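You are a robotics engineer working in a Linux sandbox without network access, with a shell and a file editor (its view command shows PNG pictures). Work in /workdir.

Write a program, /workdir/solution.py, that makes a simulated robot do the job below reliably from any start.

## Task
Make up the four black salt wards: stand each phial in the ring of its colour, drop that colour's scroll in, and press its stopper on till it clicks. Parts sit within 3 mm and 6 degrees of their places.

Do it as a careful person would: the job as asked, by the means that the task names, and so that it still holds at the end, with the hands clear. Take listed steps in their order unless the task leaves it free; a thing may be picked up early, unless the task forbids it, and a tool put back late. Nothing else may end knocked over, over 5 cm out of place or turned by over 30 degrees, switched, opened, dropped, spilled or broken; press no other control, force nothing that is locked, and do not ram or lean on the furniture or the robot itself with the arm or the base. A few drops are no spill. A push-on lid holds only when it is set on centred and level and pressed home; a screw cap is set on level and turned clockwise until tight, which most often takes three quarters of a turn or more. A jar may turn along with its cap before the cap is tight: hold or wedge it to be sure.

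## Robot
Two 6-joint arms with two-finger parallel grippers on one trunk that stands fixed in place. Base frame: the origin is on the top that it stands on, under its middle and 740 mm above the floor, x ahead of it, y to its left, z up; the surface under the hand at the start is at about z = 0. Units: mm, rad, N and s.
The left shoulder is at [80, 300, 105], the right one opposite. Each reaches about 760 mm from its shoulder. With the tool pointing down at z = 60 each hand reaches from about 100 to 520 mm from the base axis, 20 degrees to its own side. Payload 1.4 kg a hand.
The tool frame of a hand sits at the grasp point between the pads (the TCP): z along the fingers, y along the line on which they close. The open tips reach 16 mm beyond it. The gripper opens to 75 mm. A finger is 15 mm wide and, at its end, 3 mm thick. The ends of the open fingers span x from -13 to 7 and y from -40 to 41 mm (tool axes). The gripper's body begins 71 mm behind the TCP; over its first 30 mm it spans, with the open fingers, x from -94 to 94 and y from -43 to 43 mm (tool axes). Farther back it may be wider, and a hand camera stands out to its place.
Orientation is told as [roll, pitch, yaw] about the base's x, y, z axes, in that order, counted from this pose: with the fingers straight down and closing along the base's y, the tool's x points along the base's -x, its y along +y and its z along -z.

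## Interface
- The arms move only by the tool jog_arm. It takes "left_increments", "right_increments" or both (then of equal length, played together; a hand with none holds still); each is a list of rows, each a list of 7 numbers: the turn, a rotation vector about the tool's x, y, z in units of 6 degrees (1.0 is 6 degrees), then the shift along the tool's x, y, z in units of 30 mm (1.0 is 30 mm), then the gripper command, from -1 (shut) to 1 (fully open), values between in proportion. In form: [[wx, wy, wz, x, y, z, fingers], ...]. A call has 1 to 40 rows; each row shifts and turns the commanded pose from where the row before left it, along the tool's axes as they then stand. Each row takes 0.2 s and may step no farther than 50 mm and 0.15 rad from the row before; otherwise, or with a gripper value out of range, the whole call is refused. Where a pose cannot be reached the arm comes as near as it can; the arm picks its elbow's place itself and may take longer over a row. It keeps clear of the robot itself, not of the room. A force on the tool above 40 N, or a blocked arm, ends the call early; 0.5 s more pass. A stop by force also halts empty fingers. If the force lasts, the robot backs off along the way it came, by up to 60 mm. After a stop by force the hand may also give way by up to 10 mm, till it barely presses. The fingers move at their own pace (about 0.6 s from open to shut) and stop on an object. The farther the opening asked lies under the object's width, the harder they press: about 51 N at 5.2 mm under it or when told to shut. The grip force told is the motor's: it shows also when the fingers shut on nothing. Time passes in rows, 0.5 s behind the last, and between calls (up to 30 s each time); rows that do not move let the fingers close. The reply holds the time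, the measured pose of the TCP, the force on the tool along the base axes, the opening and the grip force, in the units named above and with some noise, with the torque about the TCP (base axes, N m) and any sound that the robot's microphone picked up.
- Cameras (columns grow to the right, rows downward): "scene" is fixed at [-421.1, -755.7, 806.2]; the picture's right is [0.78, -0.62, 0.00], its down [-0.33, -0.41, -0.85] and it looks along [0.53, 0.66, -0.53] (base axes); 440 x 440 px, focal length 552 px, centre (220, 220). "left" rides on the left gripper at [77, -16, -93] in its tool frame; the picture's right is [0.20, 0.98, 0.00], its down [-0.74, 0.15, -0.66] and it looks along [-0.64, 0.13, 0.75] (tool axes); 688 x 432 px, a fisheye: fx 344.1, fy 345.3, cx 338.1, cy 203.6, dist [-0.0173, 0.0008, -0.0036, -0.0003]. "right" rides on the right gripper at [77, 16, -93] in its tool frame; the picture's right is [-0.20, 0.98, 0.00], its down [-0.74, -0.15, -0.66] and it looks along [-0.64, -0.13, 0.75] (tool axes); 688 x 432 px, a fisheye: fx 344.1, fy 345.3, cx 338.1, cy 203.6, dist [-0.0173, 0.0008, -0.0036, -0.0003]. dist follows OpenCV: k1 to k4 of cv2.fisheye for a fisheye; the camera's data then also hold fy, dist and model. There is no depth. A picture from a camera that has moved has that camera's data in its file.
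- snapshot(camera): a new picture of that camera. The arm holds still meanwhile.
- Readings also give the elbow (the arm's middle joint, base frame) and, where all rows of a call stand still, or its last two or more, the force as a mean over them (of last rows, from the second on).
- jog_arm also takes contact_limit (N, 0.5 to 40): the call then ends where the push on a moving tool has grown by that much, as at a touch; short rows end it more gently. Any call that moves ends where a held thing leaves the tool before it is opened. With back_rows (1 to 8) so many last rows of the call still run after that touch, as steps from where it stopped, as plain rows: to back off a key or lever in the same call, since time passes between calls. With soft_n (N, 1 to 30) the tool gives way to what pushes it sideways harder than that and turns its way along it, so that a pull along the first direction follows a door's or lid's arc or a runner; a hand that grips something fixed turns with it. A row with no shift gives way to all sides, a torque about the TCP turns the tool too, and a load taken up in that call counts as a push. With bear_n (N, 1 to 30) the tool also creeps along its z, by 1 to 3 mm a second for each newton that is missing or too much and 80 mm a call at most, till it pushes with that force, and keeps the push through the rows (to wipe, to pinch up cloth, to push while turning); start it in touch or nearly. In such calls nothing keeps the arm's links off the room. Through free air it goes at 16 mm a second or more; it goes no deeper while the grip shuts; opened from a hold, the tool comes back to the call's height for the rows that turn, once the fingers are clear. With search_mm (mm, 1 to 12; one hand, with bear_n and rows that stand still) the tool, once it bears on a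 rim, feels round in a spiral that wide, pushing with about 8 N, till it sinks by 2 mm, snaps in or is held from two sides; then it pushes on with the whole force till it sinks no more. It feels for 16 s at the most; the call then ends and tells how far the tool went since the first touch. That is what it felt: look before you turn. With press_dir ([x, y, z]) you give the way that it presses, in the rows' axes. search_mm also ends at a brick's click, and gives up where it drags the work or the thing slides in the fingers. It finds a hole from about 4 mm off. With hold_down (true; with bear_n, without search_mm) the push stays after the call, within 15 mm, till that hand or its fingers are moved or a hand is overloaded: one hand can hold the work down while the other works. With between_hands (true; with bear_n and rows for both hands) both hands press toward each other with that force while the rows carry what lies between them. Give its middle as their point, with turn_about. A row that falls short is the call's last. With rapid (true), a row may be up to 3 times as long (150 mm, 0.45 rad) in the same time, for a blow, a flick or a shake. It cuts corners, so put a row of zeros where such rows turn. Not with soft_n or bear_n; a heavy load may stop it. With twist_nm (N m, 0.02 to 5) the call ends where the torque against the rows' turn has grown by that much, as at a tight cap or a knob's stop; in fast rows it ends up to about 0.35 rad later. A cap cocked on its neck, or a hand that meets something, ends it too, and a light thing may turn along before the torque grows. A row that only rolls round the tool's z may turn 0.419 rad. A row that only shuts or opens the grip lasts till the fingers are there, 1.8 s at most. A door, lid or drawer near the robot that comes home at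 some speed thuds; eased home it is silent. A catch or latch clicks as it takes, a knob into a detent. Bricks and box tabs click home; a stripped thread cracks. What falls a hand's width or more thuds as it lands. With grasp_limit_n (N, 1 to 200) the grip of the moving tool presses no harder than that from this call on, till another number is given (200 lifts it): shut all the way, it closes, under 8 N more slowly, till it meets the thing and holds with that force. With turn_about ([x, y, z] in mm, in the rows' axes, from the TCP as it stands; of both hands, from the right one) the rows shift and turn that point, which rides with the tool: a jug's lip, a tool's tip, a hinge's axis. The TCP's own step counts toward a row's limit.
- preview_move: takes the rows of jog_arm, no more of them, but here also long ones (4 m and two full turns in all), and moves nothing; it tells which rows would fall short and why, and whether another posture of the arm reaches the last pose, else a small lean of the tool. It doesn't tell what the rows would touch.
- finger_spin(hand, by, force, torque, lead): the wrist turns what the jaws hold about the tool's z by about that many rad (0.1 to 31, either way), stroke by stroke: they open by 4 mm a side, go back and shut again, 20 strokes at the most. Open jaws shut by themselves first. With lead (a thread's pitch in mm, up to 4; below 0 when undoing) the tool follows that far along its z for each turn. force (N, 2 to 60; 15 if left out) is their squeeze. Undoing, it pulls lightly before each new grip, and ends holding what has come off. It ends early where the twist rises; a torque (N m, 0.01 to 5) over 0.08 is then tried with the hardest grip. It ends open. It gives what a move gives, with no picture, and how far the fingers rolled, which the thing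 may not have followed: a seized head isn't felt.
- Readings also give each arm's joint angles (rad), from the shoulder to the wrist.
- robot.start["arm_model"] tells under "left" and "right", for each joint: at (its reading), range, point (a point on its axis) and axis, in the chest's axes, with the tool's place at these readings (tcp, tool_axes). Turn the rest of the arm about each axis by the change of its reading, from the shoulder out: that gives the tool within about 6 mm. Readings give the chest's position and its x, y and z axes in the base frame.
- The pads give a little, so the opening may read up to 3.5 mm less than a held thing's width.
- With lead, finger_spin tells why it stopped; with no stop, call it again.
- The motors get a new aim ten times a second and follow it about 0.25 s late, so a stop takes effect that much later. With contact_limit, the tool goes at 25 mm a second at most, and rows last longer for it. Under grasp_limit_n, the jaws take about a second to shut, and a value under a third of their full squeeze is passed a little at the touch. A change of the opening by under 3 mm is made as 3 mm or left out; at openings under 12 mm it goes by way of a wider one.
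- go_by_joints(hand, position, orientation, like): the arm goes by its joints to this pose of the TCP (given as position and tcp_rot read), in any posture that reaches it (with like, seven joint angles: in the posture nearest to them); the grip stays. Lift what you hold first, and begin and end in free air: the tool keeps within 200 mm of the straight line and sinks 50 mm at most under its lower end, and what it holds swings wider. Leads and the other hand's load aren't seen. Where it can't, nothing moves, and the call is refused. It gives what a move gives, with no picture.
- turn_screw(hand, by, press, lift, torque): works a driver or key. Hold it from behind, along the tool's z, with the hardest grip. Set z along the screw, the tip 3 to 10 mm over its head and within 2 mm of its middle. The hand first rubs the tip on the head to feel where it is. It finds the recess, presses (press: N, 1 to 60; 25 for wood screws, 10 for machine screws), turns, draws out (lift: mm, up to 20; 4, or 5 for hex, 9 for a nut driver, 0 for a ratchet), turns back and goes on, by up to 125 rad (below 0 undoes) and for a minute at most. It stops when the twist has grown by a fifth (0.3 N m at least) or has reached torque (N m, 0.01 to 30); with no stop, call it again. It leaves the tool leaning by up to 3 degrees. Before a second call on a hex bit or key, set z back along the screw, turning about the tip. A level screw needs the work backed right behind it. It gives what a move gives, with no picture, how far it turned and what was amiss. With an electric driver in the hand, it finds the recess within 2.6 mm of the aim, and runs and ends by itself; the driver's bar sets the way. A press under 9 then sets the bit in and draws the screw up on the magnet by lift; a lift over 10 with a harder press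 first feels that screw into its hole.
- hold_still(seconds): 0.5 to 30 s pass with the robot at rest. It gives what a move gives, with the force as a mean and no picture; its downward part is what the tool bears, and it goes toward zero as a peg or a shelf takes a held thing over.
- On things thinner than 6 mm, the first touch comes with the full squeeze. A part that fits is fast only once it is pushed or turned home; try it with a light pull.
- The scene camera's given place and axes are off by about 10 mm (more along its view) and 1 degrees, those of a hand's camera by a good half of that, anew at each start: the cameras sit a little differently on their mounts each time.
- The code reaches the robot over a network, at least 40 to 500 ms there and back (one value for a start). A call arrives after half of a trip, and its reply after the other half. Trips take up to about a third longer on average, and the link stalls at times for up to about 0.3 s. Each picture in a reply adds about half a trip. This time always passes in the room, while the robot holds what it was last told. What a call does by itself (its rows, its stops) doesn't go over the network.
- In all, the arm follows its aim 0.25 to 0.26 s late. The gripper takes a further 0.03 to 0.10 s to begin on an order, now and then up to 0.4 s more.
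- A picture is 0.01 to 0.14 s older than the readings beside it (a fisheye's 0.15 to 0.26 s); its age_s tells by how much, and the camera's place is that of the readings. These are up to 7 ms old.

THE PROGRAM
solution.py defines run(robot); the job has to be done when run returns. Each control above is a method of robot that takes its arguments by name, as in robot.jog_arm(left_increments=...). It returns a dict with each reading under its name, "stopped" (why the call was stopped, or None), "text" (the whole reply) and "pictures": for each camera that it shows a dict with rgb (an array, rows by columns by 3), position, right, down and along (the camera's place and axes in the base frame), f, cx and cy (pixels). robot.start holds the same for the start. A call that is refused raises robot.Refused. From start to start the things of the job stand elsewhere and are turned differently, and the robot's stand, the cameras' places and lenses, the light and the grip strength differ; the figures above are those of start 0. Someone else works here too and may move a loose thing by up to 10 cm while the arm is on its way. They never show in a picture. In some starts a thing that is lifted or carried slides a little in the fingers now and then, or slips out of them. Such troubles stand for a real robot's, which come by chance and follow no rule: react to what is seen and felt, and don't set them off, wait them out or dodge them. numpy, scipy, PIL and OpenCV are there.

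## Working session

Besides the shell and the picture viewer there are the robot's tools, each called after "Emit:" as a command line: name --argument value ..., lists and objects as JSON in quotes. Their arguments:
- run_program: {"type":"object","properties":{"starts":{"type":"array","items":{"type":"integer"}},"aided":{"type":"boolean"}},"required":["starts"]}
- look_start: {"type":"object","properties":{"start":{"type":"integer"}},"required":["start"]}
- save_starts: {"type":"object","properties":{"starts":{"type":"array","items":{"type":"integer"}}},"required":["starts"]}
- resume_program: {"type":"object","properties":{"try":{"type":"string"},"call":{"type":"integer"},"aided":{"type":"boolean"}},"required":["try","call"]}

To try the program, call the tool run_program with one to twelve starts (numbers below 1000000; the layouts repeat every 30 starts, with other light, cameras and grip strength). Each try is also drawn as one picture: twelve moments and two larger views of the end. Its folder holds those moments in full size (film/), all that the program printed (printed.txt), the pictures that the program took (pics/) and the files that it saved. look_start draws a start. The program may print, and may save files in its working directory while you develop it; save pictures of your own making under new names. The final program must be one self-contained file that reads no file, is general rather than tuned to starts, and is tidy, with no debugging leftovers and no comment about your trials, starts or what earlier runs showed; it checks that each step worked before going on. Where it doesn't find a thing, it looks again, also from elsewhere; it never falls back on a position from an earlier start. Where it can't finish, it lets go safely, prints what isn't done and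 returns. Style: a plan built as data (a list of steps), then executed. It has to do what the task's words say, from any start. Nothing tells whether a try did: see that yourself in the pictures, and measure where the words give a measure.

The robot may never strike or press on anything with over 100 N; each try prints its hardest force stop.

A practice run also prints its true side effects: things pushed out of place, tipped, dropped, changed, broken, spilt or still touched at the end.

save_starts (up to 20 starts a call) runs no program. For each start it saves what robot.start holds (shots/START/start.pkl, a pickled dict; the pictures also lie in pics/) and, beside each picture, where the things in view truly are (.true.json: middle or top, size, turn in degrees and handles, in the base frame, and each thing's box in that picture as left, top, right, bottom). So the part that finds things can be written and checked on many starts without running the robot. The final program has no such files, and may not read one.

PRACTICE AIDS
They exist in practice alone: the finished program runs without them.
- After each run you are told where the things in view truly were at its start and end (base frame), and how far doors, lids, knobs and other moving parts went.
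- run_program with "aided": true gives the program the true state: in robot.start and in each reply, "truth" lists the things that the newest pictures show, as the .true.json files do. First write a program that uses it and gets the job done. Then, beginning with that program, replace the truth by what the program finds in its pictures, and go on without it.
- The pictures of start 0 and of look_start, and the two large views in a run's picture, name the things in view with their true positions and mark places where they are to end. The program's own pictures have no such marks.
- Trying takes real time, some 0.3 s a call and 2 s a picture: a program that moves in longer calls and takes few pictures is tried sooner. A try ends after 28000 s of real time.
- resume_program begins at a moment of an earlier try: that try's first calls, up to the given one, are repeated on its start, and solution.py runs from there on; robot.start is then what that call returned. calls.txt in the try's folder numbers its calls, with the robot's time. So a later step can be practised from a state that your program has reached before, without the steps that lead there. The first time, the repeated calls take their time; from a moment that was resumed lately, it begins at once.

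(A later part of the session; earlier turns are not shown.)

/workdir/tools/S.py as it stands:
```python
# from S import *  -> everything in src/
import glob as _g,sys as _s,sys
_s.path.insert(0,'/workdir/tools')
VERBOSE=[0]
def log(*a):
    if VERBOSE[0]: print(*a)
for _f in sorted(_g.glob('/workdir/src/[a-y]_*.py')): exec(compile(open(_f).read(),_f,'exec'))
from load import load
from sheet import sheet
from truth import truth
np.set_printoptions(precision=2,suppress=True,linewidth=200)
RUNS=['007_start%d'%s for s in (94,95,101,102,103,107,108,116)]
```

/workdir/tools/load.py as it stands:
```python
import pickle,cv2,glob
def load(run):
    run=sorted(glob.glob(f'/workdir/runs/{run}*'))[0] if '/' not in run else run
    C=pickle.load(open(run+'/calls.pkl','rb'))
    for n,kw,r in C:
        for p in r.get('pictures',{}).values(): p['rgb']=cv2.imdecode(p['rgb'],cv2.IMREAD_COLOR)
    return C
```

```bash
cd /workdir; cat src/k_job.py src/z_run.py; cat tools/rec.py tools/post.py tools/ov.py tools/st.sh
```

```text
# ---------------------------------------------------------------- the job

# Tool poses round each arm's waist: azimuth, radius, height, lean and spin.
SURVEY = {
    "right": [(0, 320, 160, 10, 0), (-35, 320, 160, 10, 0), (-65, 170, 150, 0, -10), (-25, 150, 150, 0, 0),
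              (15, 150, 150, 0, 0), (50, 150, 150, 0, 10), (75, 170, 150, 0, -45), (55, 320, 160, 10, 0),
              (25, 330, 160, 10, 40), (25, 340, 130, 0, -20), (-5, 340, 160, 10, 0), (0, 300, 170, 30, 0),
              (-30, 220, 170, 10, 0)],
    "left": [(0, 338, 170, 12, 0), (-5, 300, 170, 10, 35), (-8, 200, 160, 0, 45), (-15, 190, 160, 0, -10),
             (-50, 190, 160, 0, 0), (-70, 190, 160, 0, 40), (-55, 300, 170, 10, 0), (-30, 320, 170, 10, -40),
             (-25, 300, 180, 30, 0), (-10, 260, 170, 10, 40)],
}
PARKED = {"left": (0, 150, 230, 25, 0), "right": (-45, 150, 230, 25, 0)}


@dataclass
class Fit:
    """How a kind of part is put in: into what, how deep, how exactly, and at what height its centre ends."""
    taker: str
    entry: float
    tolerance: float
    height: float


FITS = {"phial": Fit("ring", 22, 0.6, 60), "scroll": Fit("phial", 14, 1.1, 80), "stopper": Fit("phial", 8, 0.8, 115.6)}
ASIDE = [(0, 0), (0, 0), (1.2, 0), (-1.2, 0), (0, 1), (0, -1), (2.4, 0), (-2.4, 0)]
PRESSES = (10, 18, 25, 31, 37)


class Job:
    def __init__(self, robot):
        self.arms = [Arm(robot, hand) for hand in HANDS]
        self.world = World(self.arms)
        self.planner = Planner(self.world)

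    # Moving and looking

    def park(self, arm):
        q = arm.polar(*PARKED[arm.hand])
        if abs(arm.q - q).max() > 5 * DEG:
            arm.follow(self.planner.route(arm, q))

    def travel(self, arm, pose):
        self.park(self.arms[1 - self.arms.index(arm)])
        arm.slack = np.zeros(6)
        arm.follow(self.planner.route(arm, arm.joints_for(pose[None])[0]))

    def look(self, arm, strict=False):
        """Take a picture and take in what it shows; returns the keys of the parts that it confirms."""
        view = arm.snapshot()
        if arm.load:
            load = view.find_load()
            if strict and not load:
                raise Setback(f"the {arm.load} does not show in the hand")
            arm.load = view.load = load or arm.load
        seen = self.world.observe(view)
        arm.slack = view.slack
        return seen

    def sees(self, arm, *key):
        """Take a picture; tells whether this part is where it should be, or None if the picture can't tell."""
        world, confirmed = self.world, self.look(arm, strict=True)
        verdict = key in confirmed or world.shows(world.views[-1], world.things[key])
        log("   sees", key, verdict)  # DBG
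        return verdict

    def survey(self):
        world = self.world
        for arm in reversed(self.arms):
            views = []
            for pose in SURVEY[arm.hand]:
                arm.follow(arm.joint_line([arm.q, arm.polar(*pose)]))
                views.append(arm.snapshot())
            arm.follow(arm.joint_line([arm.q, arm.polar(*PARKED[arm.hand])]))
            found = arm.find_fingers(views)
            log("fingers", found, (arm.mount - arm.told_mount)[:3, 3].round(1))  # DBG
            world.views += views
        world.calibrate()
        world.boxes = find_boards(world.views)
        world.leaflet = find_leaflet(world.views, world.boxes.values())
        world.search(world.views, set(itertools.product(BODIES, COLOURS)))
        world.fit_holder()
        world.refit()
        world.refit()
        world.fit_holder()

    def tour(self, place):
        """Take pictures of a place from several sides, then of the whole table; yields the latest ones."""
        views = []
        stops = [] if place is None else self.planner.vantages(place)[:4]
        stops += [(arm, shifted(arm.true_tool(arm.polar(*pose), 0), arm.overhang * UP))
                  for arm in reversed(self.arms) for pose in SURVEY[arm.hand]]
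        for arm, pose in stops:
            if self.planner.roomy(arm, pose):
                self.travel(arm, pose)
                self.look(arm)
                views.append(self.world.views[-1])
                yield views[-6:]

    def locate(self, key):
        """A part's pose; if that isn't known, the part is looked for."""
        world = self.world
        if key not in world.things:
            log("  locate", key, world.last_seen.get(key))  # DBG
            for views in self.tour(world.last_seen.get(key)):
                world.search(views, {key}, 0.45 if len(views) > 2 else 0.7)
                if key in world.things:
                    break
            else:
                raise Setback(f"the {key[1]} {key[0]} is nowhere to be seen")
        return world.things[key]

    def locate_holder(self):
        """Find the holder anew by its rings, and with it all that stands in it."""
        world = self.world
        riders = world.riders
        log("  locate holder")  # DBG
        for views in self.tour(np.mean([thing.centre for thing in riders], 0) if riders else None):
            world.boxes.pop("holder", None)
            for thing in riders:
                world.forget(thing.key)
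            world.search(views, {("ring", colour) for colour in COLOURS}, 0.55)
            world.carry_along(riders)
            if world.fit_holder():
                return
        raise Setback("the holder is nowhere to be seen")

    # Handling a part

    def goal(self, kind, colour):
        """Where a part is to be let go."""
        if "holder" not in self.world.boxes:
            self.locate_holder()
        taker = self.world.things[FITS[kind].taker, colour]
        mouth = taker.centre + taker.axis * BODIES[taker.kind][-1][1]
        return Thing(kind, colour, mouth + UP * (rest_height(kind, UP) - FITS[kind].entry))

    def pick(self, hop):
        arm, grip, world, key = hop.arm, GRIPS[hop.thing.kind], self.world, hop.thing.key
        self.planner.tried.append((arm, key, hop.grasp))
        arm.opening = open_width(hop.thing.kind)
        self.travel(arm, backed(hop.grasp, grip.rise))
        if key not in self.look(arm):
            world.forget(key)
            world.search(world.views[-1:], {key}, 0.55)
        if key not in world.things:
            raise Setback(f"the {hop.thing} is not where it was")
        thing = world.things[key]
        if thing.kind == "scroll":
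            thing = Thing(*key, thing.centre, thing.axis * np.sign(thing.axis @ hop.thing.axis))
        grasp = grasp_poses(thing, align(hop.thing.axis, thing.axis) @ hop.grasp[:3, :3])
        log("   grasp shift", (grasp - hop.grasp)[:3, 3].round(1), "at", grasp[:3, 3].round(1), thing.state.round(2))  # DBG
        if np.linalg.norm(thing.centre - hop.thing.centre) > 8 or thing.axis @ hop.thing.axis < np.cos(12 * DEG):
            raise Setback(f"the {thing} has shifted")
        for share in (0.6, 0.3, 0.12):
            arm.move(backed(grasp, share * grip.rise))
        arm.move(grasp, touching=True)
        log("   at grasp", (arm.miss(grasp) @ grasp[:3, :3]).round(1))  # DBG
        world.forget(key)
        arm.grip(0, grip.force)
        log("   gripped", arm.width, arm.reply[f"{arm.hand}_grip_force"], (arm.miss(grasp) @ grasp[:3, :3]).round(1))  # DBG
        if not -5 < arm.width - diameter(thing.kind) < 2:
            raise Setback(f"the fingers missed the {thing}")
        load = thing.carried(np.linalg.inv(arm.tool))
        arm.load = Thing(*key, load.centre * [1, 0, 1], unit(load.axis * [1, 0, 1]))
        while (rest := thing.centre[2] + 0.8 * grip.rise - arm.load.carried(arm.tool).centre[2]) > 10:
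            arm.move(shifted(arm.tool, rest * UP))
            self.look(arm, strict=True)

    def release(self, arm):
        """Let the load go and back away from it; returns where it was left."""
        left, arm.load = arm.load.carried(arm.tool), None
        self.world.last_seen[left.key] = left.centre
        arm.grip(open_width(left.kind))
        arm.move(backed(arm.tool, GRIPS[left.kind].rise))
        return left

    def set_down(self, arm, target):
        """Leave the load on a free spot."""
        pose = self.planner.placing(arm, target)
        self.travel(arm, shifted(pose, 0.8 * GRIPS[target.kind].rise * UP))
        self.look(arm)
        pose = holding_poses(arm.load, target, pose[:3, :3])
        for gap in (14, 6):
            arm.move(shifted(pose, gap * UP))
        arm.move(shifted(pose, -UP), 3, touching=True)
        log("   set down", arm.miss(pose).round(1), arm.force)  # DBG
        left = self.release(arm)
        if target.axis[2] > np.cos(20 * DEG):
            self.world.things[left.key] = Thing.resting(*left.key, left.centre, target.floor)
        if left.key not in self.look(arm):
            self.world.forget(left.key)
            self.world.search(self.world.views[-1:], {left.key}, 0.7)

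    def fetch(self, kind, colour):
        """Take a part in a hand that can bring it to its goal."""
        for _ in range(5):
            target = self.goal(kind, colour)
            arm = next((arm for arm in self.arms if arm.load), None)
            if arm is None:
                thing = self.locate((kind, colour))
                ends = (1, -1) if kind == "scroll" and not thing.upright else (1,)
                hop = min((self.planner.first_hop(Thing(kind, colour, thing.centre, end * thing.axis), target)
                           for end in ends), key=lambda hop: hop.cost)
                if not np.isfinite(hop.cost):
                    self.world.forget(thing.key)
                    raise Setback(f"no grasp brings the {thing} to its place")
                self.pick(hop)
                if hop.final:
                    return hop.arm
                self.set_down(hop.arm, hop.target)
            elif np.isfinite(self.planner.placings(arm, target)[0]):
                return arm
            else:
                self.set_down(arm, self.planner.refuge(arm))
        raise Setback(f"the {colour} {kind} won't come to lie well")

    def aim(self, arm, pose, aside):
        """The tool pose like this one that brings the load to its goal, moved outward and sideways by so much."""
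        pose = holding_poses(arm.load, self.goal(*arm.load.key), pose[:3, :3])
        log("   aim", arm.miss(pose).round(1), "lean", round(np.arccos(-pose[2, 2]) / DEG), self.goal(*arm.load.key).centre.round(1))  # DBG
        return shifted(pose, turn(arm.chain.azimuth(pose[:3, 3]) * UP) @ [*aside, 0])

    def insert(self, arm):
        """Lower the load into its opening, aiming a little aside if it catches; returns the tool's pose for its goal."""
        (kind, colour), fit = arm.load.key, FITS[arm.load.kind]
        pose = self.planner.placing(arm, self.goal(kind, colour))
        hover = shifted(pose, (fit.entry + 16) * UP)
        afar = backed(hover, 50)
        self.travel(arm, afar if self.planner.roomy(arm, afar, 5) else hover)
        verdicts, arm.sounds = [self.sees(arm, fit.taker, colour)], ""
        for aside in ASIDE:
            arm.move(shifted(self.aim(arm, pose, aside), (fit.entry + 12) * UP))
            verdicts.append(self.sees(arm, fit.taker, colour))
            if not any(verdicts) and (False in verdicts or not self.world.holder_stays()):
                self.locate_holder()
                raise Setback(f"the {colour} {fit.taker} was not where it had been")
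            pose = self.aim(arm, pose, aside)
            arm.settle(shifted(pose, (fit.entry + 4) * UP), fit.tolerance)
            arm.move(shifted(arm.tool, -(arm.miss(pose)[2] - fit.entry + 8) * UP), 4, touching=True)
            log("   entering", aside, (arm.miss(pose) @ turn(arm.chain.azimuth(pose[:3, 3]) * UP) - fit.entry * UP).round(1), round(arm.force, 1))  # DBG
            if arm.miss(pose)[2] < fit.entry - 4.3:
                return pose
            arm.move(shifted(pose, (fit.entry + 20) * UP))
        raise Setback(f"the {arm.load} won't go into the {fit.taker}")

    def in_place(self, arm, kind, colour):
        """Whether a picture, from here or from farther back, shows the part in its place."""
        world, taker = self.world, self.world.things[FITS[kind].taker, colour]
        centre = taker.centre + taker.axis * (FITS[kind].height - taker.centre[2])
        world.things[kind, colour] = Thing(kind, colour, centre, taker.axis, [0.8, 0.8, 0.8, 0.015, 0.015, 0.01])
        seen = self.sees(arm, kind, colour)
        if not seen and not any(world.shows(views[-1], world.things[kind, colour]) for views in itertools.islice(self.tour(centre), 3)):
            world.forget((kind, colour))
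        log("   in place", seen, (kind, colour) in world.things and (world.things[kind, colour].state - np.r_[centre, UP]).round(2))  # DBG
        return (kind, colour) in world.things

    # The steps

    def stand(self, arm, pose):
        arm.move(shifted(arm.tool, -(arm.miss(pose)[2] - 0.5) * UP), 5, touching=True)
        log("   down", arm.miss(pose).round(1), round(arm.force, 1))  # DBG
        if arm.miss(pose)[2] > 8:
            raise Setback(f"the {arm.load} jams in its ring")
        self.release(arm)

    def drop(self, arm, pose):
        arm.move(shifted(arm.tool, -arm.miss(pose)[2] * UP), 5, touching=True)
        log("   down", arm.miss(pose).round(1), round(arm.force, 1))  # DBG
        self.release(arm)

    def press(self, arm, pose):
        q = arm.line(arm.tool, shifted(arm.tool, -arm.miss(pose)[2] * UP))[-1]
        with contextlib.suppress(Setback):
            for force in itertools.takewhile(lambda _: "snap" not in arm.sounds, PRESSES):
                arm.bear(q, force)
                log("   bear", force, arm.miss(pose).round(1), arm.reply[f"{arm.hand}_contact_force"], arm.width, arm.sounds)  # DBG
                if arm.miss(pose)[2] > 2:
                    break
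        with contextlib.suppress(Setback):
            arm.bear(q, 0)
        log("   eased", arm.miss(pose).round(1), round(arm.force, 1))  # DBG
        if "snap" not in arm.sounds:
            raise Setback(f"the {arm.load} did not click")
        self.release(arm)

    def carry_out(self, step):
        arm = self.fetch(step.kind, step.colour)
        getattr(self, step.action)(arm, self.insert(arm))
        if not self.in_place(arm, step.kind, step.colour):
            raise Setback(f"the {step.colour} {step.kind} is not in its place")

    def recover(self):
        """After a setback: give up a part that is no longer held, and get the hands into free air."""
        for arm in self.arms:
            if arm.load and not arm.width > diameter(arm.load.kind) - 5:
                self.world.last_seen[arm.load.key], arm.load = arm.tool[:3, 3], None
            if arm.load is None and arm.opening == 0:
                arm.grip(diameter("stopper") + 18)
            if arm.tool[2, 3] < 140:
                arm.move(shifted(arm.tool, 35 * UP) if arm.load else backed(arm.tool, 40), touching=True)

    def let_go(self):
        """Set down whatever is still in a hand."""
        for arm in self.arms:
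            if arm.load:
                self.set_down(arm, self.planner.refuge(arm))
# ---------------------------------------------------------------- the plan

@dataclass(frozen=True)
class Step:
    action: str
    kind: str
    colour: str


PLAN = [Step(action, kind, colour) for action, kind in (("stand", "phial"), ("drop", "scroll"), ("press", "stopper"))
        for colour in COLOURS]
ROUNDS, ATTEMPTS = 2, 4


def attempt(robot, task, *arguments):
    """Run a task; tells whether it got to its end."""
    try:
        task(*arguments)
    except (Setback, robot.Refused) as trouble:
        print(f"setback: {trouble}")
        log("  SETBACK", trouble)  # DBG
        return False
    return True


def run(robot):
    robot = Recorder(robot)  # DBG
    try: main(robot)  # DBG
    except Exception: import traceback; log(traceback.format_exc()); print(traceback.format_exc())  # DBG
    finally: robot.save()  # DBG
def main(robot):  # DBG
    job, left = Job(robot), list(PLAN)
    job.survey()
    for step in PLAN * ROUNDS:
        if step is not next((other for other in left if other.colour == step.colour), None):
            continue
        for number in range(ATTEMPTS):
            log(step.action, step.colour, len(robot.calls))  # DBG
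            if attempt(robot, job.carry_out, step):
                left.remove(step)
                break
            attempt(robot, job.recover)
            if number % 2:
                attempt(robot, job.let_go)
    for arm in job.arms:
        attempt(robot, job.park, arm)
    for step in left:
        print(f"not done: {step.action} the {step.colour} {step.kind}")
    log("LEFT", left)  # DBG
import pickle as _pickle, time as _time
np.set_printoptions(precision=2, suppress=True, linewidth=200)
class Recorder:
    def __init__(self, robot):
        self._r = robot; self.start = robot.start; self.Refused = robot.Refused
        self.calls = [('start', {}, self._slim(robot.start))]
    def _slim(self, r):
        r = dict(r)
        r['pictures'] = {c: {**p, 'rgb': cv2.imencode('.png', p['rgb'])[1]} for c, p in r.get('pictures', {}).items()}
        return r
    def __getattr__(self, name):
        f = getattr(self._r, name)
        def call(**kw):
            r = f(**kw); self.calls.append((name, kw, self._slim(r))); return r
        return call
    def save(self):
        _pickle.dump(self.calls, open('calls.pkl', 'wb'))
def log(*a):
    with open('log.txt', 'a') as f: print(*a, file=f)
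# post.py RUN : replay a run's own solution.py on its recorded replies; dump per-look state to RUN/looks.pkl
import sys,pickle,glob,os,numpy as np
sys.path.insert(0,'/workdir/tools')
from load import load
run=glob.glob(f'/workdir/runs/{sys.argv[1]}')[0]; C=load(run)
src=open(sys.argv[2] if len(sys.argv)>2 else '/workdir/solution.py').read(); G={}; exec(compile(src,'sol','exec'),G)
class End(BaseException): pass
class Fake:
    start=C[0][2]; i=0; Refused=KeyError
    def __getattr__(s,name):
        def f(**kw):
            s.i+=1
            if s.i>=len(C) or C[s.i][0]!=name: raise End
            return C[s.i][2]
        return f
F=Fake(); G["log"]=G["print"]=lambda *a:None
class Rec(G['Recorder']):
    def _slim(s,r): return None
    def save(s): pass
G['Recorder']=Rec; L=[]; look=G['Job'].look
def spy(s,arm,*a,**k):
    before=arm.load
    try: return look(s,arm,*a,**k)
    finally:
        v=s.world.views[-1]; d=lambda t:t and (t.kind,t.colour,t.state.copy())
        L.append(dict(call=F.i,view=len(s.world.views)-1,hand=arm.hand,pose=v.pose,mount=arm.mount,width=arm.width,before=d(before),load=d(arm.load),things=[d(t) for t in s.world.things.values()]))
G['Job'].look=spy
try: G['run'](F)
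except End: print('ended at',F.i,len(C))
pickle.dump(L,open(run+'/looks.pkl','wb'))
# ov.py RUN view[,view..] [cols] [scale] [crop x0,y0,x1,y1] : pictures with the estimates drawn in
from S import *
import pickle,glob
def ov(run,views,k=1.0,crop=None,draw=True):
    run=glob.glob(f'/workdir/runs/{run}')[0]; C=load(run); L=pickle.load(open(run+'/looks.pkl','rb')); ims=[]
    for l in L:
        if l['view'] not in views: continue
        p=C[l['call']][2]['pictures'][l['hand']]; lens=Lens(p); im=cv2.resize(p['rgb'],None,fx=k,fy=k,interpolation=cv2.INTER_CUBIC); P=l['pose']; tool=P@np.linalg.inv(l['mount'])
        mk=lambda d:Thing(d[0],d[1],d[2][:3],d[2][3:])
        items=[(mk(d),(0,255,255)) for d in l['things']]+[(mk(l[n]).carried(tool),c) for n,c in(('before',(0,255,0)),('load',(255,0,255))) if l[n]]
        for t,c in items if draw else ():
            if unit(t.centre-P[:3,3])@P[:3,2]<.4: continue
            for s in [s for pa in PATCHES[t.kind] for s in t.shapes(P[:3,3],pa)]+([t.silhouette(P[:3,3])] if c[0] and t.kind=='phial' else []):
                cv2.polylines(im,[np.int32(((lens.project((s-P[:3,3])@P[:3,:3])+.5)*k-.5)*16)],True,c,1,cv2.LINE_AA,4)
        im=im[::-1,::-1]
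        if crop: im=im[int(crop[1]*k):int(crop[3]*k),int(crop[0]*k):int(crop[2]*k)]
        im=np.ascontiguousarray(im); cv2.putText(im,str(l['view']),(5,25),0,.8,(255,255,255),2); ims.append(im)
    return ims
if __name__=='__main__':
    a=sys.argv; sheet(ov(a[1],eval(a[2]+','),float(a[4]) if len(a)>4 else 1,eval(a[5]) if len(a)>5 else None,len(a)<7),int(a[3]) if len(a)>3 else 2)
#!/bin/bash
# st.sh RUNPREFIX : short status of runs
for d in /workdir/runs/$1_start*; do echo "== $(basename $d): $(grep -c '^stand\|^drop\|^press' $d/log.txt) attempts; entering $(grep entering $d/log.txt | awk -F'[][]' '{split($2,a," "); printf "%.0f ", a[3]}'); hops $(grep -c ' hop ' $d/log.txt); slid $(grep -c 'slid?' $d/log.txt)"; grep -n "SETBACK\|Traceback\|in place False" $d/log.txt | cut -c1-150 | head -${2:-8}; grep LEFT $d/log.txt | cut -c1-200; done
```

```bash
cd /workdir; cat runs/015_start18/log.txt | cut -c1-190 | sed -n 1,400p | grep -v "^   view\|route room\|      miss" | head -230
```

```text
fingers True [-3.3  2.9 -1.8]
fingers True [-3.   2.4  1.2]
   found red stopper 0.95 [ 455.11 -154.85   32.      0.      0.      1.  ]
   found red phial 0.91 [460.01 343.73  54.     0.     0.     1.  ]
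   found red ring 0.91 [355.58  50.59  32.     0.     0.     1.  ]
   found red scroll 0.85 [ 303.77 -132.66   35.2     0.      0.      1.  ]
   found green ring 0.89 [258.21  98.68  32.     0.     0.     1.  ]
   found blue stopper 0.92 [ 196.06 -181.68   14.      0.      0.      1.  ]
   found blue ring 0.87 [404.38  26.5   32.     0.     0.     1.  ]
   found blue phial 0.86 [327.58 343.87  54.     0.     0.     1.  ]
   found blue scroll 0.79 [ 498.09 -202.29   35.2     0.      0.      1.  ]
   found yellow phial 0.88 [261.28 435.33  54.     0.     0.     1.  ]
   found yellow ring 0.86 [307.12  74.72  32.     0.     0.     1.  ]
   found green phial 0.84 [394.22 434.08  54.     0.     0.     1.  ]
   found green scroll 0.74 [ 486.05 -268.04   35.2     0.      0.      1.  ]
   found green stopper 0.72 [ 558.15 -354.75    9.      0.      0.     -1.  ]
   found yellow stopper 0.89 [ 401.43 -111.76   13.2     0.17    0.98    0.  ]
   found yellow scroll 0.87 [ 397.51 -319.07    7.8     0.17    0.98    0.  ]
stand red 49
   hop red phial left lean 20 cost 0.0 direct 0.0 to [356.4  49.9  59.7   0.    0.    1. ]
   grasp shift [-0.3  0.1  0. ] at [457.1 343.7  86. ] [459.47 343.55  54.45   0.     0.     1.  ]
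   at grasp [-0.2 -0.4  0.5]
   gripped 24.1 30.4 [-0.2 -0.5  0.6]
   load (0, 0, 0) 0.93 0.92 [-0.1 -0.5  0.1] 2.1
   load (0, 0, 0) 0.84 0.94 [ 0.  -0.2 -0.2] 0.8
   sees ('ring', 'red') True
   aim [-15.2  10.4  80.4] lean 20 [356.3  50.   59.7]
   load (0, 0, 0) 0.81 0.94 [-0. -0. -0.] 0.2
   sees ('ring', 'red') True
   aim [ 2.2  0.9 36. ] lean 20 [355.9  50.   59.7]
   entering (0, 0) [-0.  -0.9 -7.5] 1.2
   down [-0.2 -0.9  2.2] 0.7
   sees ('phial', 'red') True
   in place True [-0.1  -0.04  0.21  0.    0.   -0.  ]
stand green 74
   hop green phial left lean 20 cost 0.0 direct 0.0 to [258.3  98.5  59.9   0.    0.    1. ]
   grasp shift [ 0.1 -0.  -0. ] at [392.1 432.4  85.4] [394.22 433.22  53.84   0.     0.01   1.  ]
   at grasp [-1.1  0.4 -1.5]
   gripped 24.1 30.5 [-0.5  1.1  0.2]
   load (0, 0, 0) 0.98 0.92 [-0.3  0.  -0.2] 1.1
   load (0, 0, 0) 0.96 0.94 [ 0.2  0.1 -0. ] 0.6
   sees ('ring', 'green') True
   aim [-11.8  13.6  83.8] lean 20 [258.3  98.5  59.9]
   load (0, 0, 0) 0.89 0.93 [-0.  -0.   0.1] 0.2
   sees ('ring', 'green') True
   aim [-2.6 -0.2 33.3] lean 20 [258.3  98.6  60. ]
   entering (0, 0) [-0.6  0.1 -8.6] 1.3
   down [-0.2 -0.3  0.5] 3.3
   sees ('phial', 'green') True
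   in place True [ 0.22  0.1  -0.1   0.   -0.   -0.  ]
stand blue 97
   hop blue phial left lean 20 cost 0.0 direct 0.0 to [404.5  25.8  59.9   0.    0.    1. ]
   grasp shift [ 0.1 -0.   0. ] at [325.1 342.8  85.7] [327.55 342.69  54.1   -0.     0.     1.  ]
   at grasp [ 1.1 -0.1  0.5]
   gripped 24.1 30.0 [0.1 0.  1. ]
   load (0, 0, 0) 0.96 0.9 [-0.2  0.1 -0.1] 0.5
   load (0, 0, 0) 0.77 0.9 [0.2 0.1 0.1] 0.5
   sees ('ring', 'blue') True
   aim [-14.6  11.   85.1] lean 20 [404.4  25.8  59.9]
   load (0, 0, 0) 0.82 0.91 [-0.1 -0.1 -0. ] 0.4
   sees ('ring', 'blue') True
   aim [ 1.5  2.2 34.5] lean 20 [404.4  25.9  59.9]
   entering (0, 0) [-0.1 -0.4 -8.3] 0.3
   down [-0.3 -0.2  0.6] 1.9
   sees ('phial', 'blue') True
   in place True [-0.6  -0.07 -0.31  0.01 -0.   -0.  ]
stand yellow 117
   hop yellow phial left lean 20 cost 0.0 direct 0.0 to [307.2  74.2  59.9   0.    0.    1. ]
   grasp shift [ 0.  0. -0.] at [260.  431.4  85.5] [262.   432.77  53.95  -0.     0.     1.  ]
   at grasp [-0.2 -0.2 -0.4]
   gripped 24.1 29.8 [ 1.  -0.1  0.9]
   load (0, 0, 0) 0.97 0.93 [-0.3 -0.1 -0.2] 0.8
   load (0, 0, 0) 0.89 0.95 [0.1 0.1 0. ] 0.4
   sees ('ring', 'yellow') True
   aim [-11.   14.7  84. ] lean 19 [307.3  74.1  59.9]
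   load (0, 0, 0) 0.91 0.94 [-0.1 -0.1  0. ] 0.5
   sees ('ring', 'yellow') True
   aim [-0.1  1.2 35.3] lean 19 [307.2  74.1  59.9]
   entering (0, 0) [-0.2  0.6 -6.2] 1.4
   down [0.6 0.3 1.4] 0.9
   sees ('phial', 'yellow') True
   in place True [ 0.29 -0.04 -0.14 -0.    0.   -0.  ]
drop red 138
   hop red scroll left lean 20 cost 0.0 direct 0.0 to [356.2  50.  113.    0.    0.    1. ]
   grasp shift [0.  0.1 0. ] at [ 303.1 -131.3   55.6] [ 304.31 -133.48   35.01    0.      0.      1.  ]
   at grasp [0.9 0.5 1.1]
   gripped 15.0 8.2 [1.2 1.  4.5]
   load (0, 0, 0) 0.89 0.96 [-1.4 -0.2  0.7] 2.9
   load (0, 0, 0) 0.91 0.96 [-0.2 -0.2  0.4] 1.4
   sees ('phial', 'red') True
   aim [-12.1   9.6  76. ] lean 21 [356.2  50.  113.1]
   load (0, 0, 0) 0.95 0.96 [-0.1 -0.1  0.3] 1.2
   sees ('phial', 'red') True
   aim [-0.6  0.1 28.8] lean 21 [356.1  50.  113.1]
   entering (0, 0) [-0.5 -0.4 -9.8] 1.0
   down [-0.9 -0.8  1. ] 2.2
   shows red scroll 0.02 0.88 [ 14.8 -10.8   0. ]
   sees ('scroll', 'red') False
   shows red scroll 0.01 0.91 [ 16.9 -12.6   0. ]
   shows red scroll 0.11 0.93 [-0.5 -5.8  0. ]
   shows red scroll 0.01 0.94 [  3.6 -22.3   0. ]
   in place False False
  SETBACK the red scroll is not in its place
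drop red 163
  locate ('scroll', 'red') [356.1   49.97  80.  ]
  SETBACK the red scroll is nowhere to be seen
drop red 219
  locate ('scroll', 'red') [356.1   49.97  80.  ]
  SETBACK the red scroll is nowhere to be seen
drop red 275
  locate ('scroll', 'red') [356.1   49.97  80.  ]
  SETBACK the red scroll is nowhere to be seen
drop green 331
   hop green scroll right lean 20 cost 0.0 direct 0.0 to [259.   98.5 113.    0.    0.    1. ]
   grasp shift [-0.  0.  0.] at [ 481.1 -264.9   55.6] [ 484.17 -264.9    35.15   -0.03    0.      1.  ]
   at grasp [-0.1  0.3  2. ]
   gripped 14.6 11.6 [0.4 0.3 2.5]
   load (0, 0, 0) 0.89 0.91 [-1.3 -0.1  0.9] 2.8
   load (0, 0, 0) 0.88 0.93 [-0.1 -0.1  0.2] 0.7
   sees ('phial', 'green') True
   aim [-1.6  0.1 26.2] lean 21 [259.   98.5 113. ]
   load (0, 0, 0) 0.89 0.93 [-0.1 -0.   0.2] 0.6
   sees ('phial', 'green') True
   aim [ 1.5 -0.6 26. ] lean 21 [259.   98.5 113. ]
   entering (0, 0) [ 0.9  1.  -8.7] 2.0
   down [-0.8  1.9 -0. ] 1.3
   shows green scroll 0.4 0.86 [3.1 1.1 0. ]
   sees ('scroll', 'green') True
   in place True [ 0.  0.  0. -0.  0. -0.]
drop blue 352
   hop blue scroll right lean 25 cost 0.2 direct 0.2 to [404.2  26.1 112.9   0.    0.    1. ]
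   grasp shift [0. 0. 0.] at [ 492.2 -200.3   55.7] [ 495.51 -199.6    35.38   -0.02   -0.      1.  ]
   at grasp [ 0.7 -0.3 -0.1]
   gripped 15.0 11.0 [ 1.1 -2.   2.2]
   load (0, 0, 0) 0.93 0.91 [-1.2 -0.2  0.6] 2.5
   load (0, 0, 0) 0.87 0.91 [-0.1 -0.1  0.2] 1.2
   sees ('phial', 'blue') True
   aim [-17.3 -12.8  78.1] lean 26 [404.2  26.1 112.9]
   load (0, 0, 0) 0.89 0.91 [-0.1 -0.1  0.1] 0.7
   sees ('phial', 'blue') True
   aim [ 1.3 -2.1 27.9] lean 26 [404.2  26.1 112.9]
   entering (0, 0) [  0.6  -0.3 -11.5] 2.6
   down [ 1.   0.6 -1.2] 1.7
   shows blue scroll 0.19 0.93 [-1.2 -5.4  0. ]
   sees ('scroll', 'blue') False
   shows blue scroll 0.29 0.98 [ 2.6 -1.   0. ]
   shows blue scroll 0.0 0.91 [0. 0. 0.]
   shows blue scroll 0.0 0.93 [  3.9 -21.4   0. ]
```

```bash
cd /workdir/tools; rm -f ../v/a.png; python3 ov.py 015_start18 47,48,49,50 2 1.0
```

```text
(no output)
```

View /workdir/v/a.png

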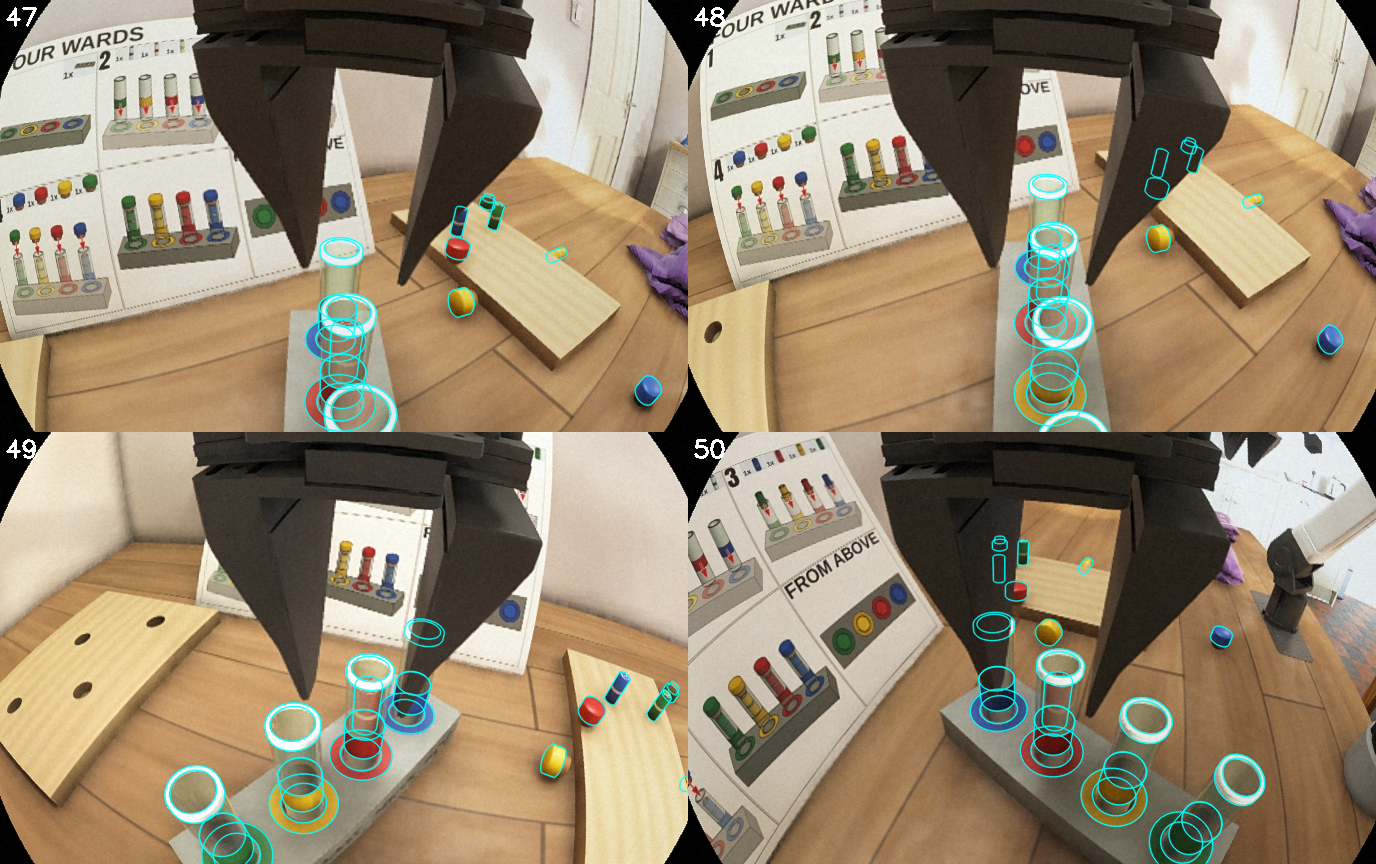

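```bash
cd /workdir/tools; rm -f ../v/a.png; python3 ov.py 015_start18 47,48,49,50 4 2.5 270,180,430,430 nodraw; cat t24.py; python3 -c "
import cv2; print(cv2.imread('../v/a.png').shape)"
```

```text
# load check on recorded looks
from S import *
import pickle,glob,time
class A: pass
def looks(run):
    run=glob.glob(f'/workdir/runs/{run}')[0]; C=load(run); L=pickle.load(open(run+'/looks.pkl','rb'))
    for l in L:
        a=ArmModel(l['hand'],C[0][2]); a.mount=l['mount']; a.width=l['width']
        if l["hand"] not in C[l["call"]][2].get("pictures",{}): break
        v=View(C[l['call']][2]['pictures'][l['hand']],a); v.pose=l['pose']
        yield l,v
mk=lambda d:Thing(d[0],d[1],d[2][:3],d[2][3:])
if __name__=='__main__':
  rng=np.random.default_rng(0)
  for run in sys.argv[1:]:
    prev=None
    for l,v in looks(run):
        if not l['before']: prev=None; continue
        prev=prev or mk(l['before'])
        v.load=prev; VERBOSE[0]=1; print(run,l['view'],prev,end=''); r=v.find_load(); VERBOSE[0]=0
        if r is None: print('  NONE'); continue
        prev=r
        if l['view']%2: continue
        x,z,an=rng.uniform(-4,4),rng.uniform(-8,8),rng.uniform(-20,20)*DEG
        v.load=r.carried(frame(turn([0,an,0]),PAD+[x,0,z])@frame(position=-PAD)); t=time.time(); s=v.find_load()
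        print('        perturbed',None if s is None else (s.state-r.state),'%.1fs'%(time.time()-t))
(625, 1600, 3)
```

View /workdir/v/a.png

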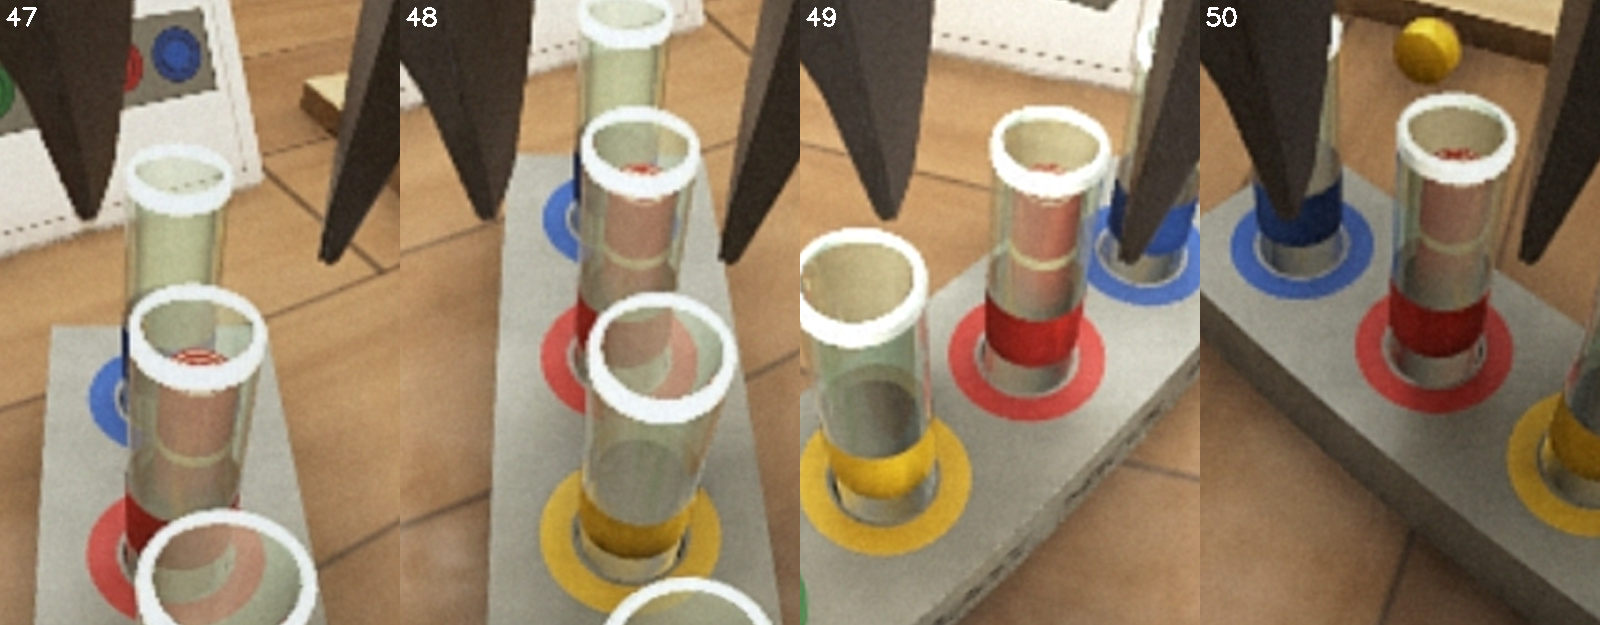

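```bash
cd /workdir/tools; ls ../runs/*/looks.pkl; export OMP_NUM_THREADS=1; time (for r in 014_start13 014_start20 014_start3 014_start4 015_start1 015_start17 015_start5 015_start8; do [ -f ../runs/$r/looks.pkl ] || echo $r; done | xargs -P2 -I{} sh -c 'python3 post.py {} ../runs/sol$(echo {} | cut -c1-3).py')
```

```text
../runs/009_start2/looks.pkl
../runs/009_start20/looks.pkl
../runs/009_start3/looks.pkl
../runs/011_start2/looks.pkl
../runs/011_start20/looks.pkl
../runs/011_start3/looks.pkl
../runs/012_start2/looks.pkl
../runs/012_start20/looks.pkl
../runs/012_start3/looks.pkl
../runs/014_start3/looks.pkl
../runs/014_start4/looks.pkl
../runs/015_start12/looks.pkl
../runs/015_start18/looks.pkl
real	3m37.461s
user	6m0.163s
sys	0m3.413s
```

```bash
cd /workdir; cat runs/015_start18/log.txt | cut -c1-190 | grep -v "^   view\|      miss" | sed -n '/^press green/,$p' | head -120
```

```text
press green 572
   hop green stopper right lean -135 cost 33.0 direct inf to [ 350.  -222.    32.3    0.5   -0.8   -0.3]
   route room 22.2 rows 22
   grasp shift [-0.3  0.1  0. ] at [ 554.4 -355.8   17.9] [ 558.28 -349.7     7.95    0.05   -0.01   -1.  ]
   at grasp [-1.5 -0.4 -0.1]
   gripped 25.5 51.6 [-1.1 -0.1  0.1]
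   load (0, 0, 0) 0.82 0.82 [-0.2  0.1  1.3] 4.5
   route room 21.4 rows 22
   load (0, 0, 0) 0.81 0.91 [ 0.8  0.1 -0.5] 2.4
   set down [-0.2 -0.4 -0.7] 1.7
   found green stopper 0.74 [ 346.19 -210.27   32.49   -0.68    0.57    0.45]
   hop green stopper left lean -15 cost 7.0 direct 7.0 to [259.   98.4 115.8   0.    0.    1. ]
   route room 26.1 rows 33
   route room 25.9 rows 29
   grasp shift [-0.1 -0.1  0.1] at [ 340.7 -204.4   39.5] [ 346.3  -209.6    32.37   -0.62    0.57    0.46]
   at grasp [-1.2  1.2 -0.1]
   gripped 26.9 51.8 [-3.4  0.8 -0.7]
   load (0, 0, 0) 0.55 0.24 [-0.8 -0.5  0.2] 10.5
   load (0, 0, 0) 0.55 0.24 [-0.9 -0.8  0.7] 10.3
   slid? (-2, 0, 0) 0.24 0.64 [-0.96 -0.36 -0.76  0.07 -0.    0.02]
   load (0, 0, 0) 0.55 0.23 [-1.2 -3.3 -0.6] 9.6
   slid? (-3, 0, 0) 0.24 0.6 [-1.42 -0.24 -0.22  0.01  0.    0.  ]
   route room 22.7 rows 26
   load (0, 0, 0) 0.53 0.4 [-0.2 -0.1  0.1] 1.5
   load (0, 0, 0) 0.53 0.4 [-0.3 -0.1  0.4] 1.4
   slid? (-2, 0, 0) 0.4 0.68 [ 0.25 -0.19 -0.27 -0.01 -0.   -0.  ]
   load (0, 0, 0) 0.53 0.4 [-0.4 -0.2  0.7] 1.3
   slid? (0, 0, 0) 0.4 0.69 [ 0.34 -0.19 -0.37 -0.01 -0.   -0.  ]
   shows green phial 0.23 1.0 [-2.9  0.8  0. ]
   sees ('phial', 'green') False
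   aim [ 0.1  0.  24.4] lean 19 [259.1  98.6 115.7]
   load (0, 0, 0) 0.55 0.39 [-0.7 -0.5  0.6] 7.2
   load (0, 0, 0) 0.55 0.4 [-1.  -0.5  2.6] 6.8
   slid? (0, 0, 0) 0.4 0.64 [ 0.43 -0.17 -0.56  0.05 -0.    0.02]
   load (0, 0, 0) 0.55 0.39 [-1.1 -0.5  4.9] 6.4
   slid? (0, 0, 0) 0.4 0.65 [-0.46  0.06  0.56 -0.01  0.   -0.  ]
   shows green phial 0.23 1.0 [-2.5  0.6  0. ]
   sees ('phial', 'green') False
  locate holder
   route room 20.7 rows 23
   load (0, 0, 0) 0.56 0.22 [ 0.  -0.   0.1] 1.3
   load (0, 0, 0) 0.56 0.22 [-0.  -0.   0.2] 1.3
   slid? (2, 0, 0) 0.23 0.63 [ 0.04  0.04 -0.02 -0.   -0.   -0.  ]
   load (0, 0, 0) 0.56 0.22 [-0.  -0.1  0.4] 1.2
   slid? (3, 0, 0) 0.23 0.63 [ 0.07  0.05 -0.06 -0.01 -0.   -0.  ]
   route room 110.7 rows 11
   load (0, 0, 0) 0.56 0.26 [-0.1 -0.  -0. ] 0.5
   load (0, 0, 0) 0.56 0.26 [-0.1 -0.1 -0.2] 0.5
   slid? (2, 0, 0) 0.26 0.67 [ 0.03  0.07 -0.09  0.    0.    0.  ]
   load (0, 0, 0) 0.56 0.26 [-0.2 -0.2 -0.5] 0.4
   slid? (3, 0, 0) 0.26 0.68 [ 0.14  0.04 -0.25  0.01  0.    0.  ]
   route room 98.6 rows 20
   load (0, 0, 0) 0.54 0.28 [-0.1 -0.1  0.1] 1.5
   load (0, 0, 0) 0.54 0.28 [-0.2 -0.2  0.4] 1.5
   slid? (2, 0, 0) 0.28 0.64 [ 0.2   0.06 -0.21 -0.01 -0.   -0.  ]
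   load (0, 0, 0) 0.54 0.28 [-0.6 -0.6  0.1] 1.1
   slid? (0, 0, 0) 0.28 0.65 [ 0.55 -0.   -0.67 -0.   -0.   -0.  ]
   route room 61.7 rows 17
   route room 59.0 rows 25
   found green ring 0.58 [259.87 100.78  32.     0.     0.     1.  ]
   route room 113.2 rows 14
   found green ring 0.58 [259.89 100.89  32.     0.     0.     1.  ]
   route room 111.8 rows 9
   found green ring 0.6 [260.13 100.13  32.     0.     0.     1.  ]
   route room 53.4 rows 10
   found red ring 0.64 [355.95  50.72  32.     0.     0.     1.  ]
   found green ring 0.57 [259.97 100.77  32.     0.     0.     1.  ]
  SETBACK the green phial was not where it had been
press green 618
   route room 46.6 rows 9
   route room 22.7 rows 18
   load (0, 0, 0) 0.62 0.36 [-1.2 -0.8  1. ] 10.4
   load (0, 0, 0) 0.62 0.36 [-1.7 -0.9  3.1] 9.8
   slid? (0, 0, 0) 0.37 0.67 [ 0.   -0.3  -0.17  0.05 -0.    0.02]
   load (0, 0, 0) 0.62 0.36 [-2.1 -1.   4.4] 9.3
   slid? (0, 0, 0) 0.37 0.67 [-0.95 -0.06  1.09 -0.02  0.   -0.01]
   shows green phial 0.18 1.0 [-1.4  1.   0. ]
   sees ('phial', 'green') False
   aim [ 1.7  1.2 23.5] lean 25 [258.8  98.5 115.6]
   load (0, 0, 0) 0.58 0.36 [0.1 0.1 0.1] 1.0
   load (0, 0, 0) 0.58 0.36 [0.2 0.1 0.3] 0.9
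   slid? (40, 0, -20) 0.45 0.74 [-0.3   0.03  0.36 -0.   -0.   -0.  ]
   load (0, 0, 0) 0.58 0.36 [0.4 0.1 0.8] 0.8
   slid? (30, 8, -8) 0.45 0.74 [ 0.21 -0.06 -0.37  0.   -0.    0.  ]
   shows green phial 0.16 1.0 [1.  0.2 0. ]
   sees ('phial', 'green') False
  locate holder
   route room 19.6 rows 22
   load (0, 0, 0) 0.58 0.21 [ 0.1 -0.2 -0.1] 1.9
   load (0, 0, 0) 0.58 0.21 [-0.  -0.2 -0.3] 1.9
   slid? (2, 0, 0) 0.21 0.62 [ 0.4  -0.04 -0.35  0.05  0.    0.02]
   load (0, 0, 0) 0.58 0.21 [-0.7 -0.9 -1.5] 1.4
   slid? (3, 0, 0) 0.21 0.63 [ 0.74 -0.04 -0.76  0.02 -0.    0.01]
   route room 110.7 rows 11
   load (0, 0, 0) 0.51 0.28 [-0.6 -0.2 -0. ] 2.6
   load (0, 0, 0) 0.51 0.28 [-0.8 -0.4 -0.1] 2.5
   slid? (0, 0, 0) 0.28 0.59 [-0.04 -0.05 -0.64 -0.    0.   -0.  ]
   load (0, 0, 0) 0.51 0.27 [-1.7 -1.4 -1.3] 1.7
   slid? (0, 0, 0) 0.28 0.59 [-0.46  0.05 -0.05 -0.02  0.   -0.01]
   route room 98.7 rows 20
   load (0, 0, 0) 0.56 0.26 [-0.6 -0.2  0.1] 2.4
   load (0, 0, 0) 0.56 0.26 [-0.8 -0.4  0.1] 2.3
   slid? (0, 0, 0) 0.26 0.61 [ 0.26  0.15 -0.83 -0.    0.   -0.  ]
   load (0, 0, 0) 0.56 0.25 [-1.6 -1.2 -0.7] 1.6
   slid? (0, 0, 0) 0.26 0.63 [ 0.94  0.01 -1.74  0.01 -0.    0.01]
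   route room 61.5 rows 17
   route room 58.6 rows 25
   route room 113.1 rows 14
   route room 112.0 rows 9
   route room 53.3 rows 10
   found red ring 0.66 [356.17  50.64  32.     0.     0.     1.  ]
   found green ring 0.6 [260.07 100.03  32.     0.     0.     1.  ]
  SETBACK the green phial was not where it had been
   route room 46.7 rows 9
   route room 34.7 rows 12
   load (0, 0, 0) 0.46 0.38 [ 0.1 -0.   0.1] 1.0
   load (0, 0, 0) 0.46 0.38 [ 0.2 -0.1  0.4] 0.9
   slid? (4, 0, 0) 0.39 0.66 [-1.46  0.    2.07 -0.07 -0.   -0.03]
   load (0, 0, 0) 0.46 0.38 [ 0.3 -0.1  0.9] 0.9
   slid? (3, 0, 0) 0.39 0.68 [-1.51 -0.01  2.03 -0.06  0.   -0.03]
```

```bash
cd /workdir/tools; grep -n "" ../runs/015_start18/log.txt | sed -n '/press green 572/,$p' | grep "view\|SETBACK\|hop" | head -24 | cut -c1-170
```

```text
618:   hop green stopper right lean -135 cost 33.0 direct inf to [ 350.  -222.    32.3    0.5   -0.8   -0.3]
620:   view 233 rst:2 gst:5 yst:1 [-0.16 -0.01 -0.02 -0.01 -0.04  0.05]
625:   view 234 rst:3 yst:1 [-0.03  0.   -0.02 -0.05  0.02  0.  ]
628:   view 235 rst:1 bst:2 [-0.08 -0.02 -0.04 -0.03 -0.02  0.13]
630:   view 236 rst:1 bst:2 yst:2 bph:1 [-0.03  0.01 -0.01 -0.11 -0.    0.03]
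632:   hop green stopper left lean -15 cost 7.0 direct 7.0 to [259.   98.4 115.8   0.    0.    1. ]
635:   view 237 rst:5 yst:3 gst:3 [ 0.04 -0.   -0.05 -0.12 -0.04  0.01]
644:   view 238 rst:4 yst:3 [ 0.07  0.05 -0.01 -0.1  -0.1   0.03]
651:   view 239 rst:2 rri:1 gri:1 bst:1 yri:2 yst:2 rph:2 bph:1 ysc:2 [-0.03  0.02  0.01 -0.06 -0.02 -0.15]
660:   view 240 rst:1 rri:1 gri:1 bst:1 yri:2 yst:2 rph:1 bph:1 yph:1 ysc:1 [-0.02  0.01  0.03 -0.02 -0.   -0.11]
670:   view 241 bst:1 yri:1 yst:1 gph:1 yph:4 [ 0.01  0.02  0.01  0.    0.03 -0.06]
677:   view 242 rst:1 yst:2 [ 0.01  0.    0.    0.01 -0.   -0.01]
684:   view 243 yst:2 [ 0.    0.02  0.03  0.06  0.03 -0.01]
687:   view 244 rst:1 yst:2 [ 0.02 -0.02 -0.01 -0.01  0.02  0.02]
690:   view 245 rst:1 yst:1 [-0.02 -0.01 -0.01 -0.02 -0.01  0.03]
693:   view 246  [0. 0. 0. 0. 0. 0.]
696:   view 247  [0. 0. 0. 0. 0. 0.]
699:  SETBACK the green phial was not where it had been
708:   view 248 rri:0 gri:1 yri:1 bph:1 ysc:1 [ 0.05 -0.    0.02  0.05 -0.04 -0.02]
717:   view 249 rri:1 gri:1 yri:1 rph:0 bph:0 [ 0.08  0.02  0.02  0.03 -0.02 -0.05]
727:   view 250 bst:1 yst:2 yri:1 gph:0 yph:1 gsc:0 [-0.01  0.04  0.03  0.03  0.01  0.01]
734:   view 251 rst:1 yst:2 [ 0.04  0.01  0.01  0.02 -0.   -0.05]
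741:   view 252  [0. 0. 0. 0. 0. 0.]
744:   view 253 rst:1 yst:1 [ 0.02 -0.02 -0.03 -0.06  0.02 -0.02]
```

```bash
cd /workdir/tools; rm -f ../v/a.png; python3 ov.py 015_start18 236,237,238,239,240,241 3 2.0 220,130,480,400
```

```text
(no output)
```

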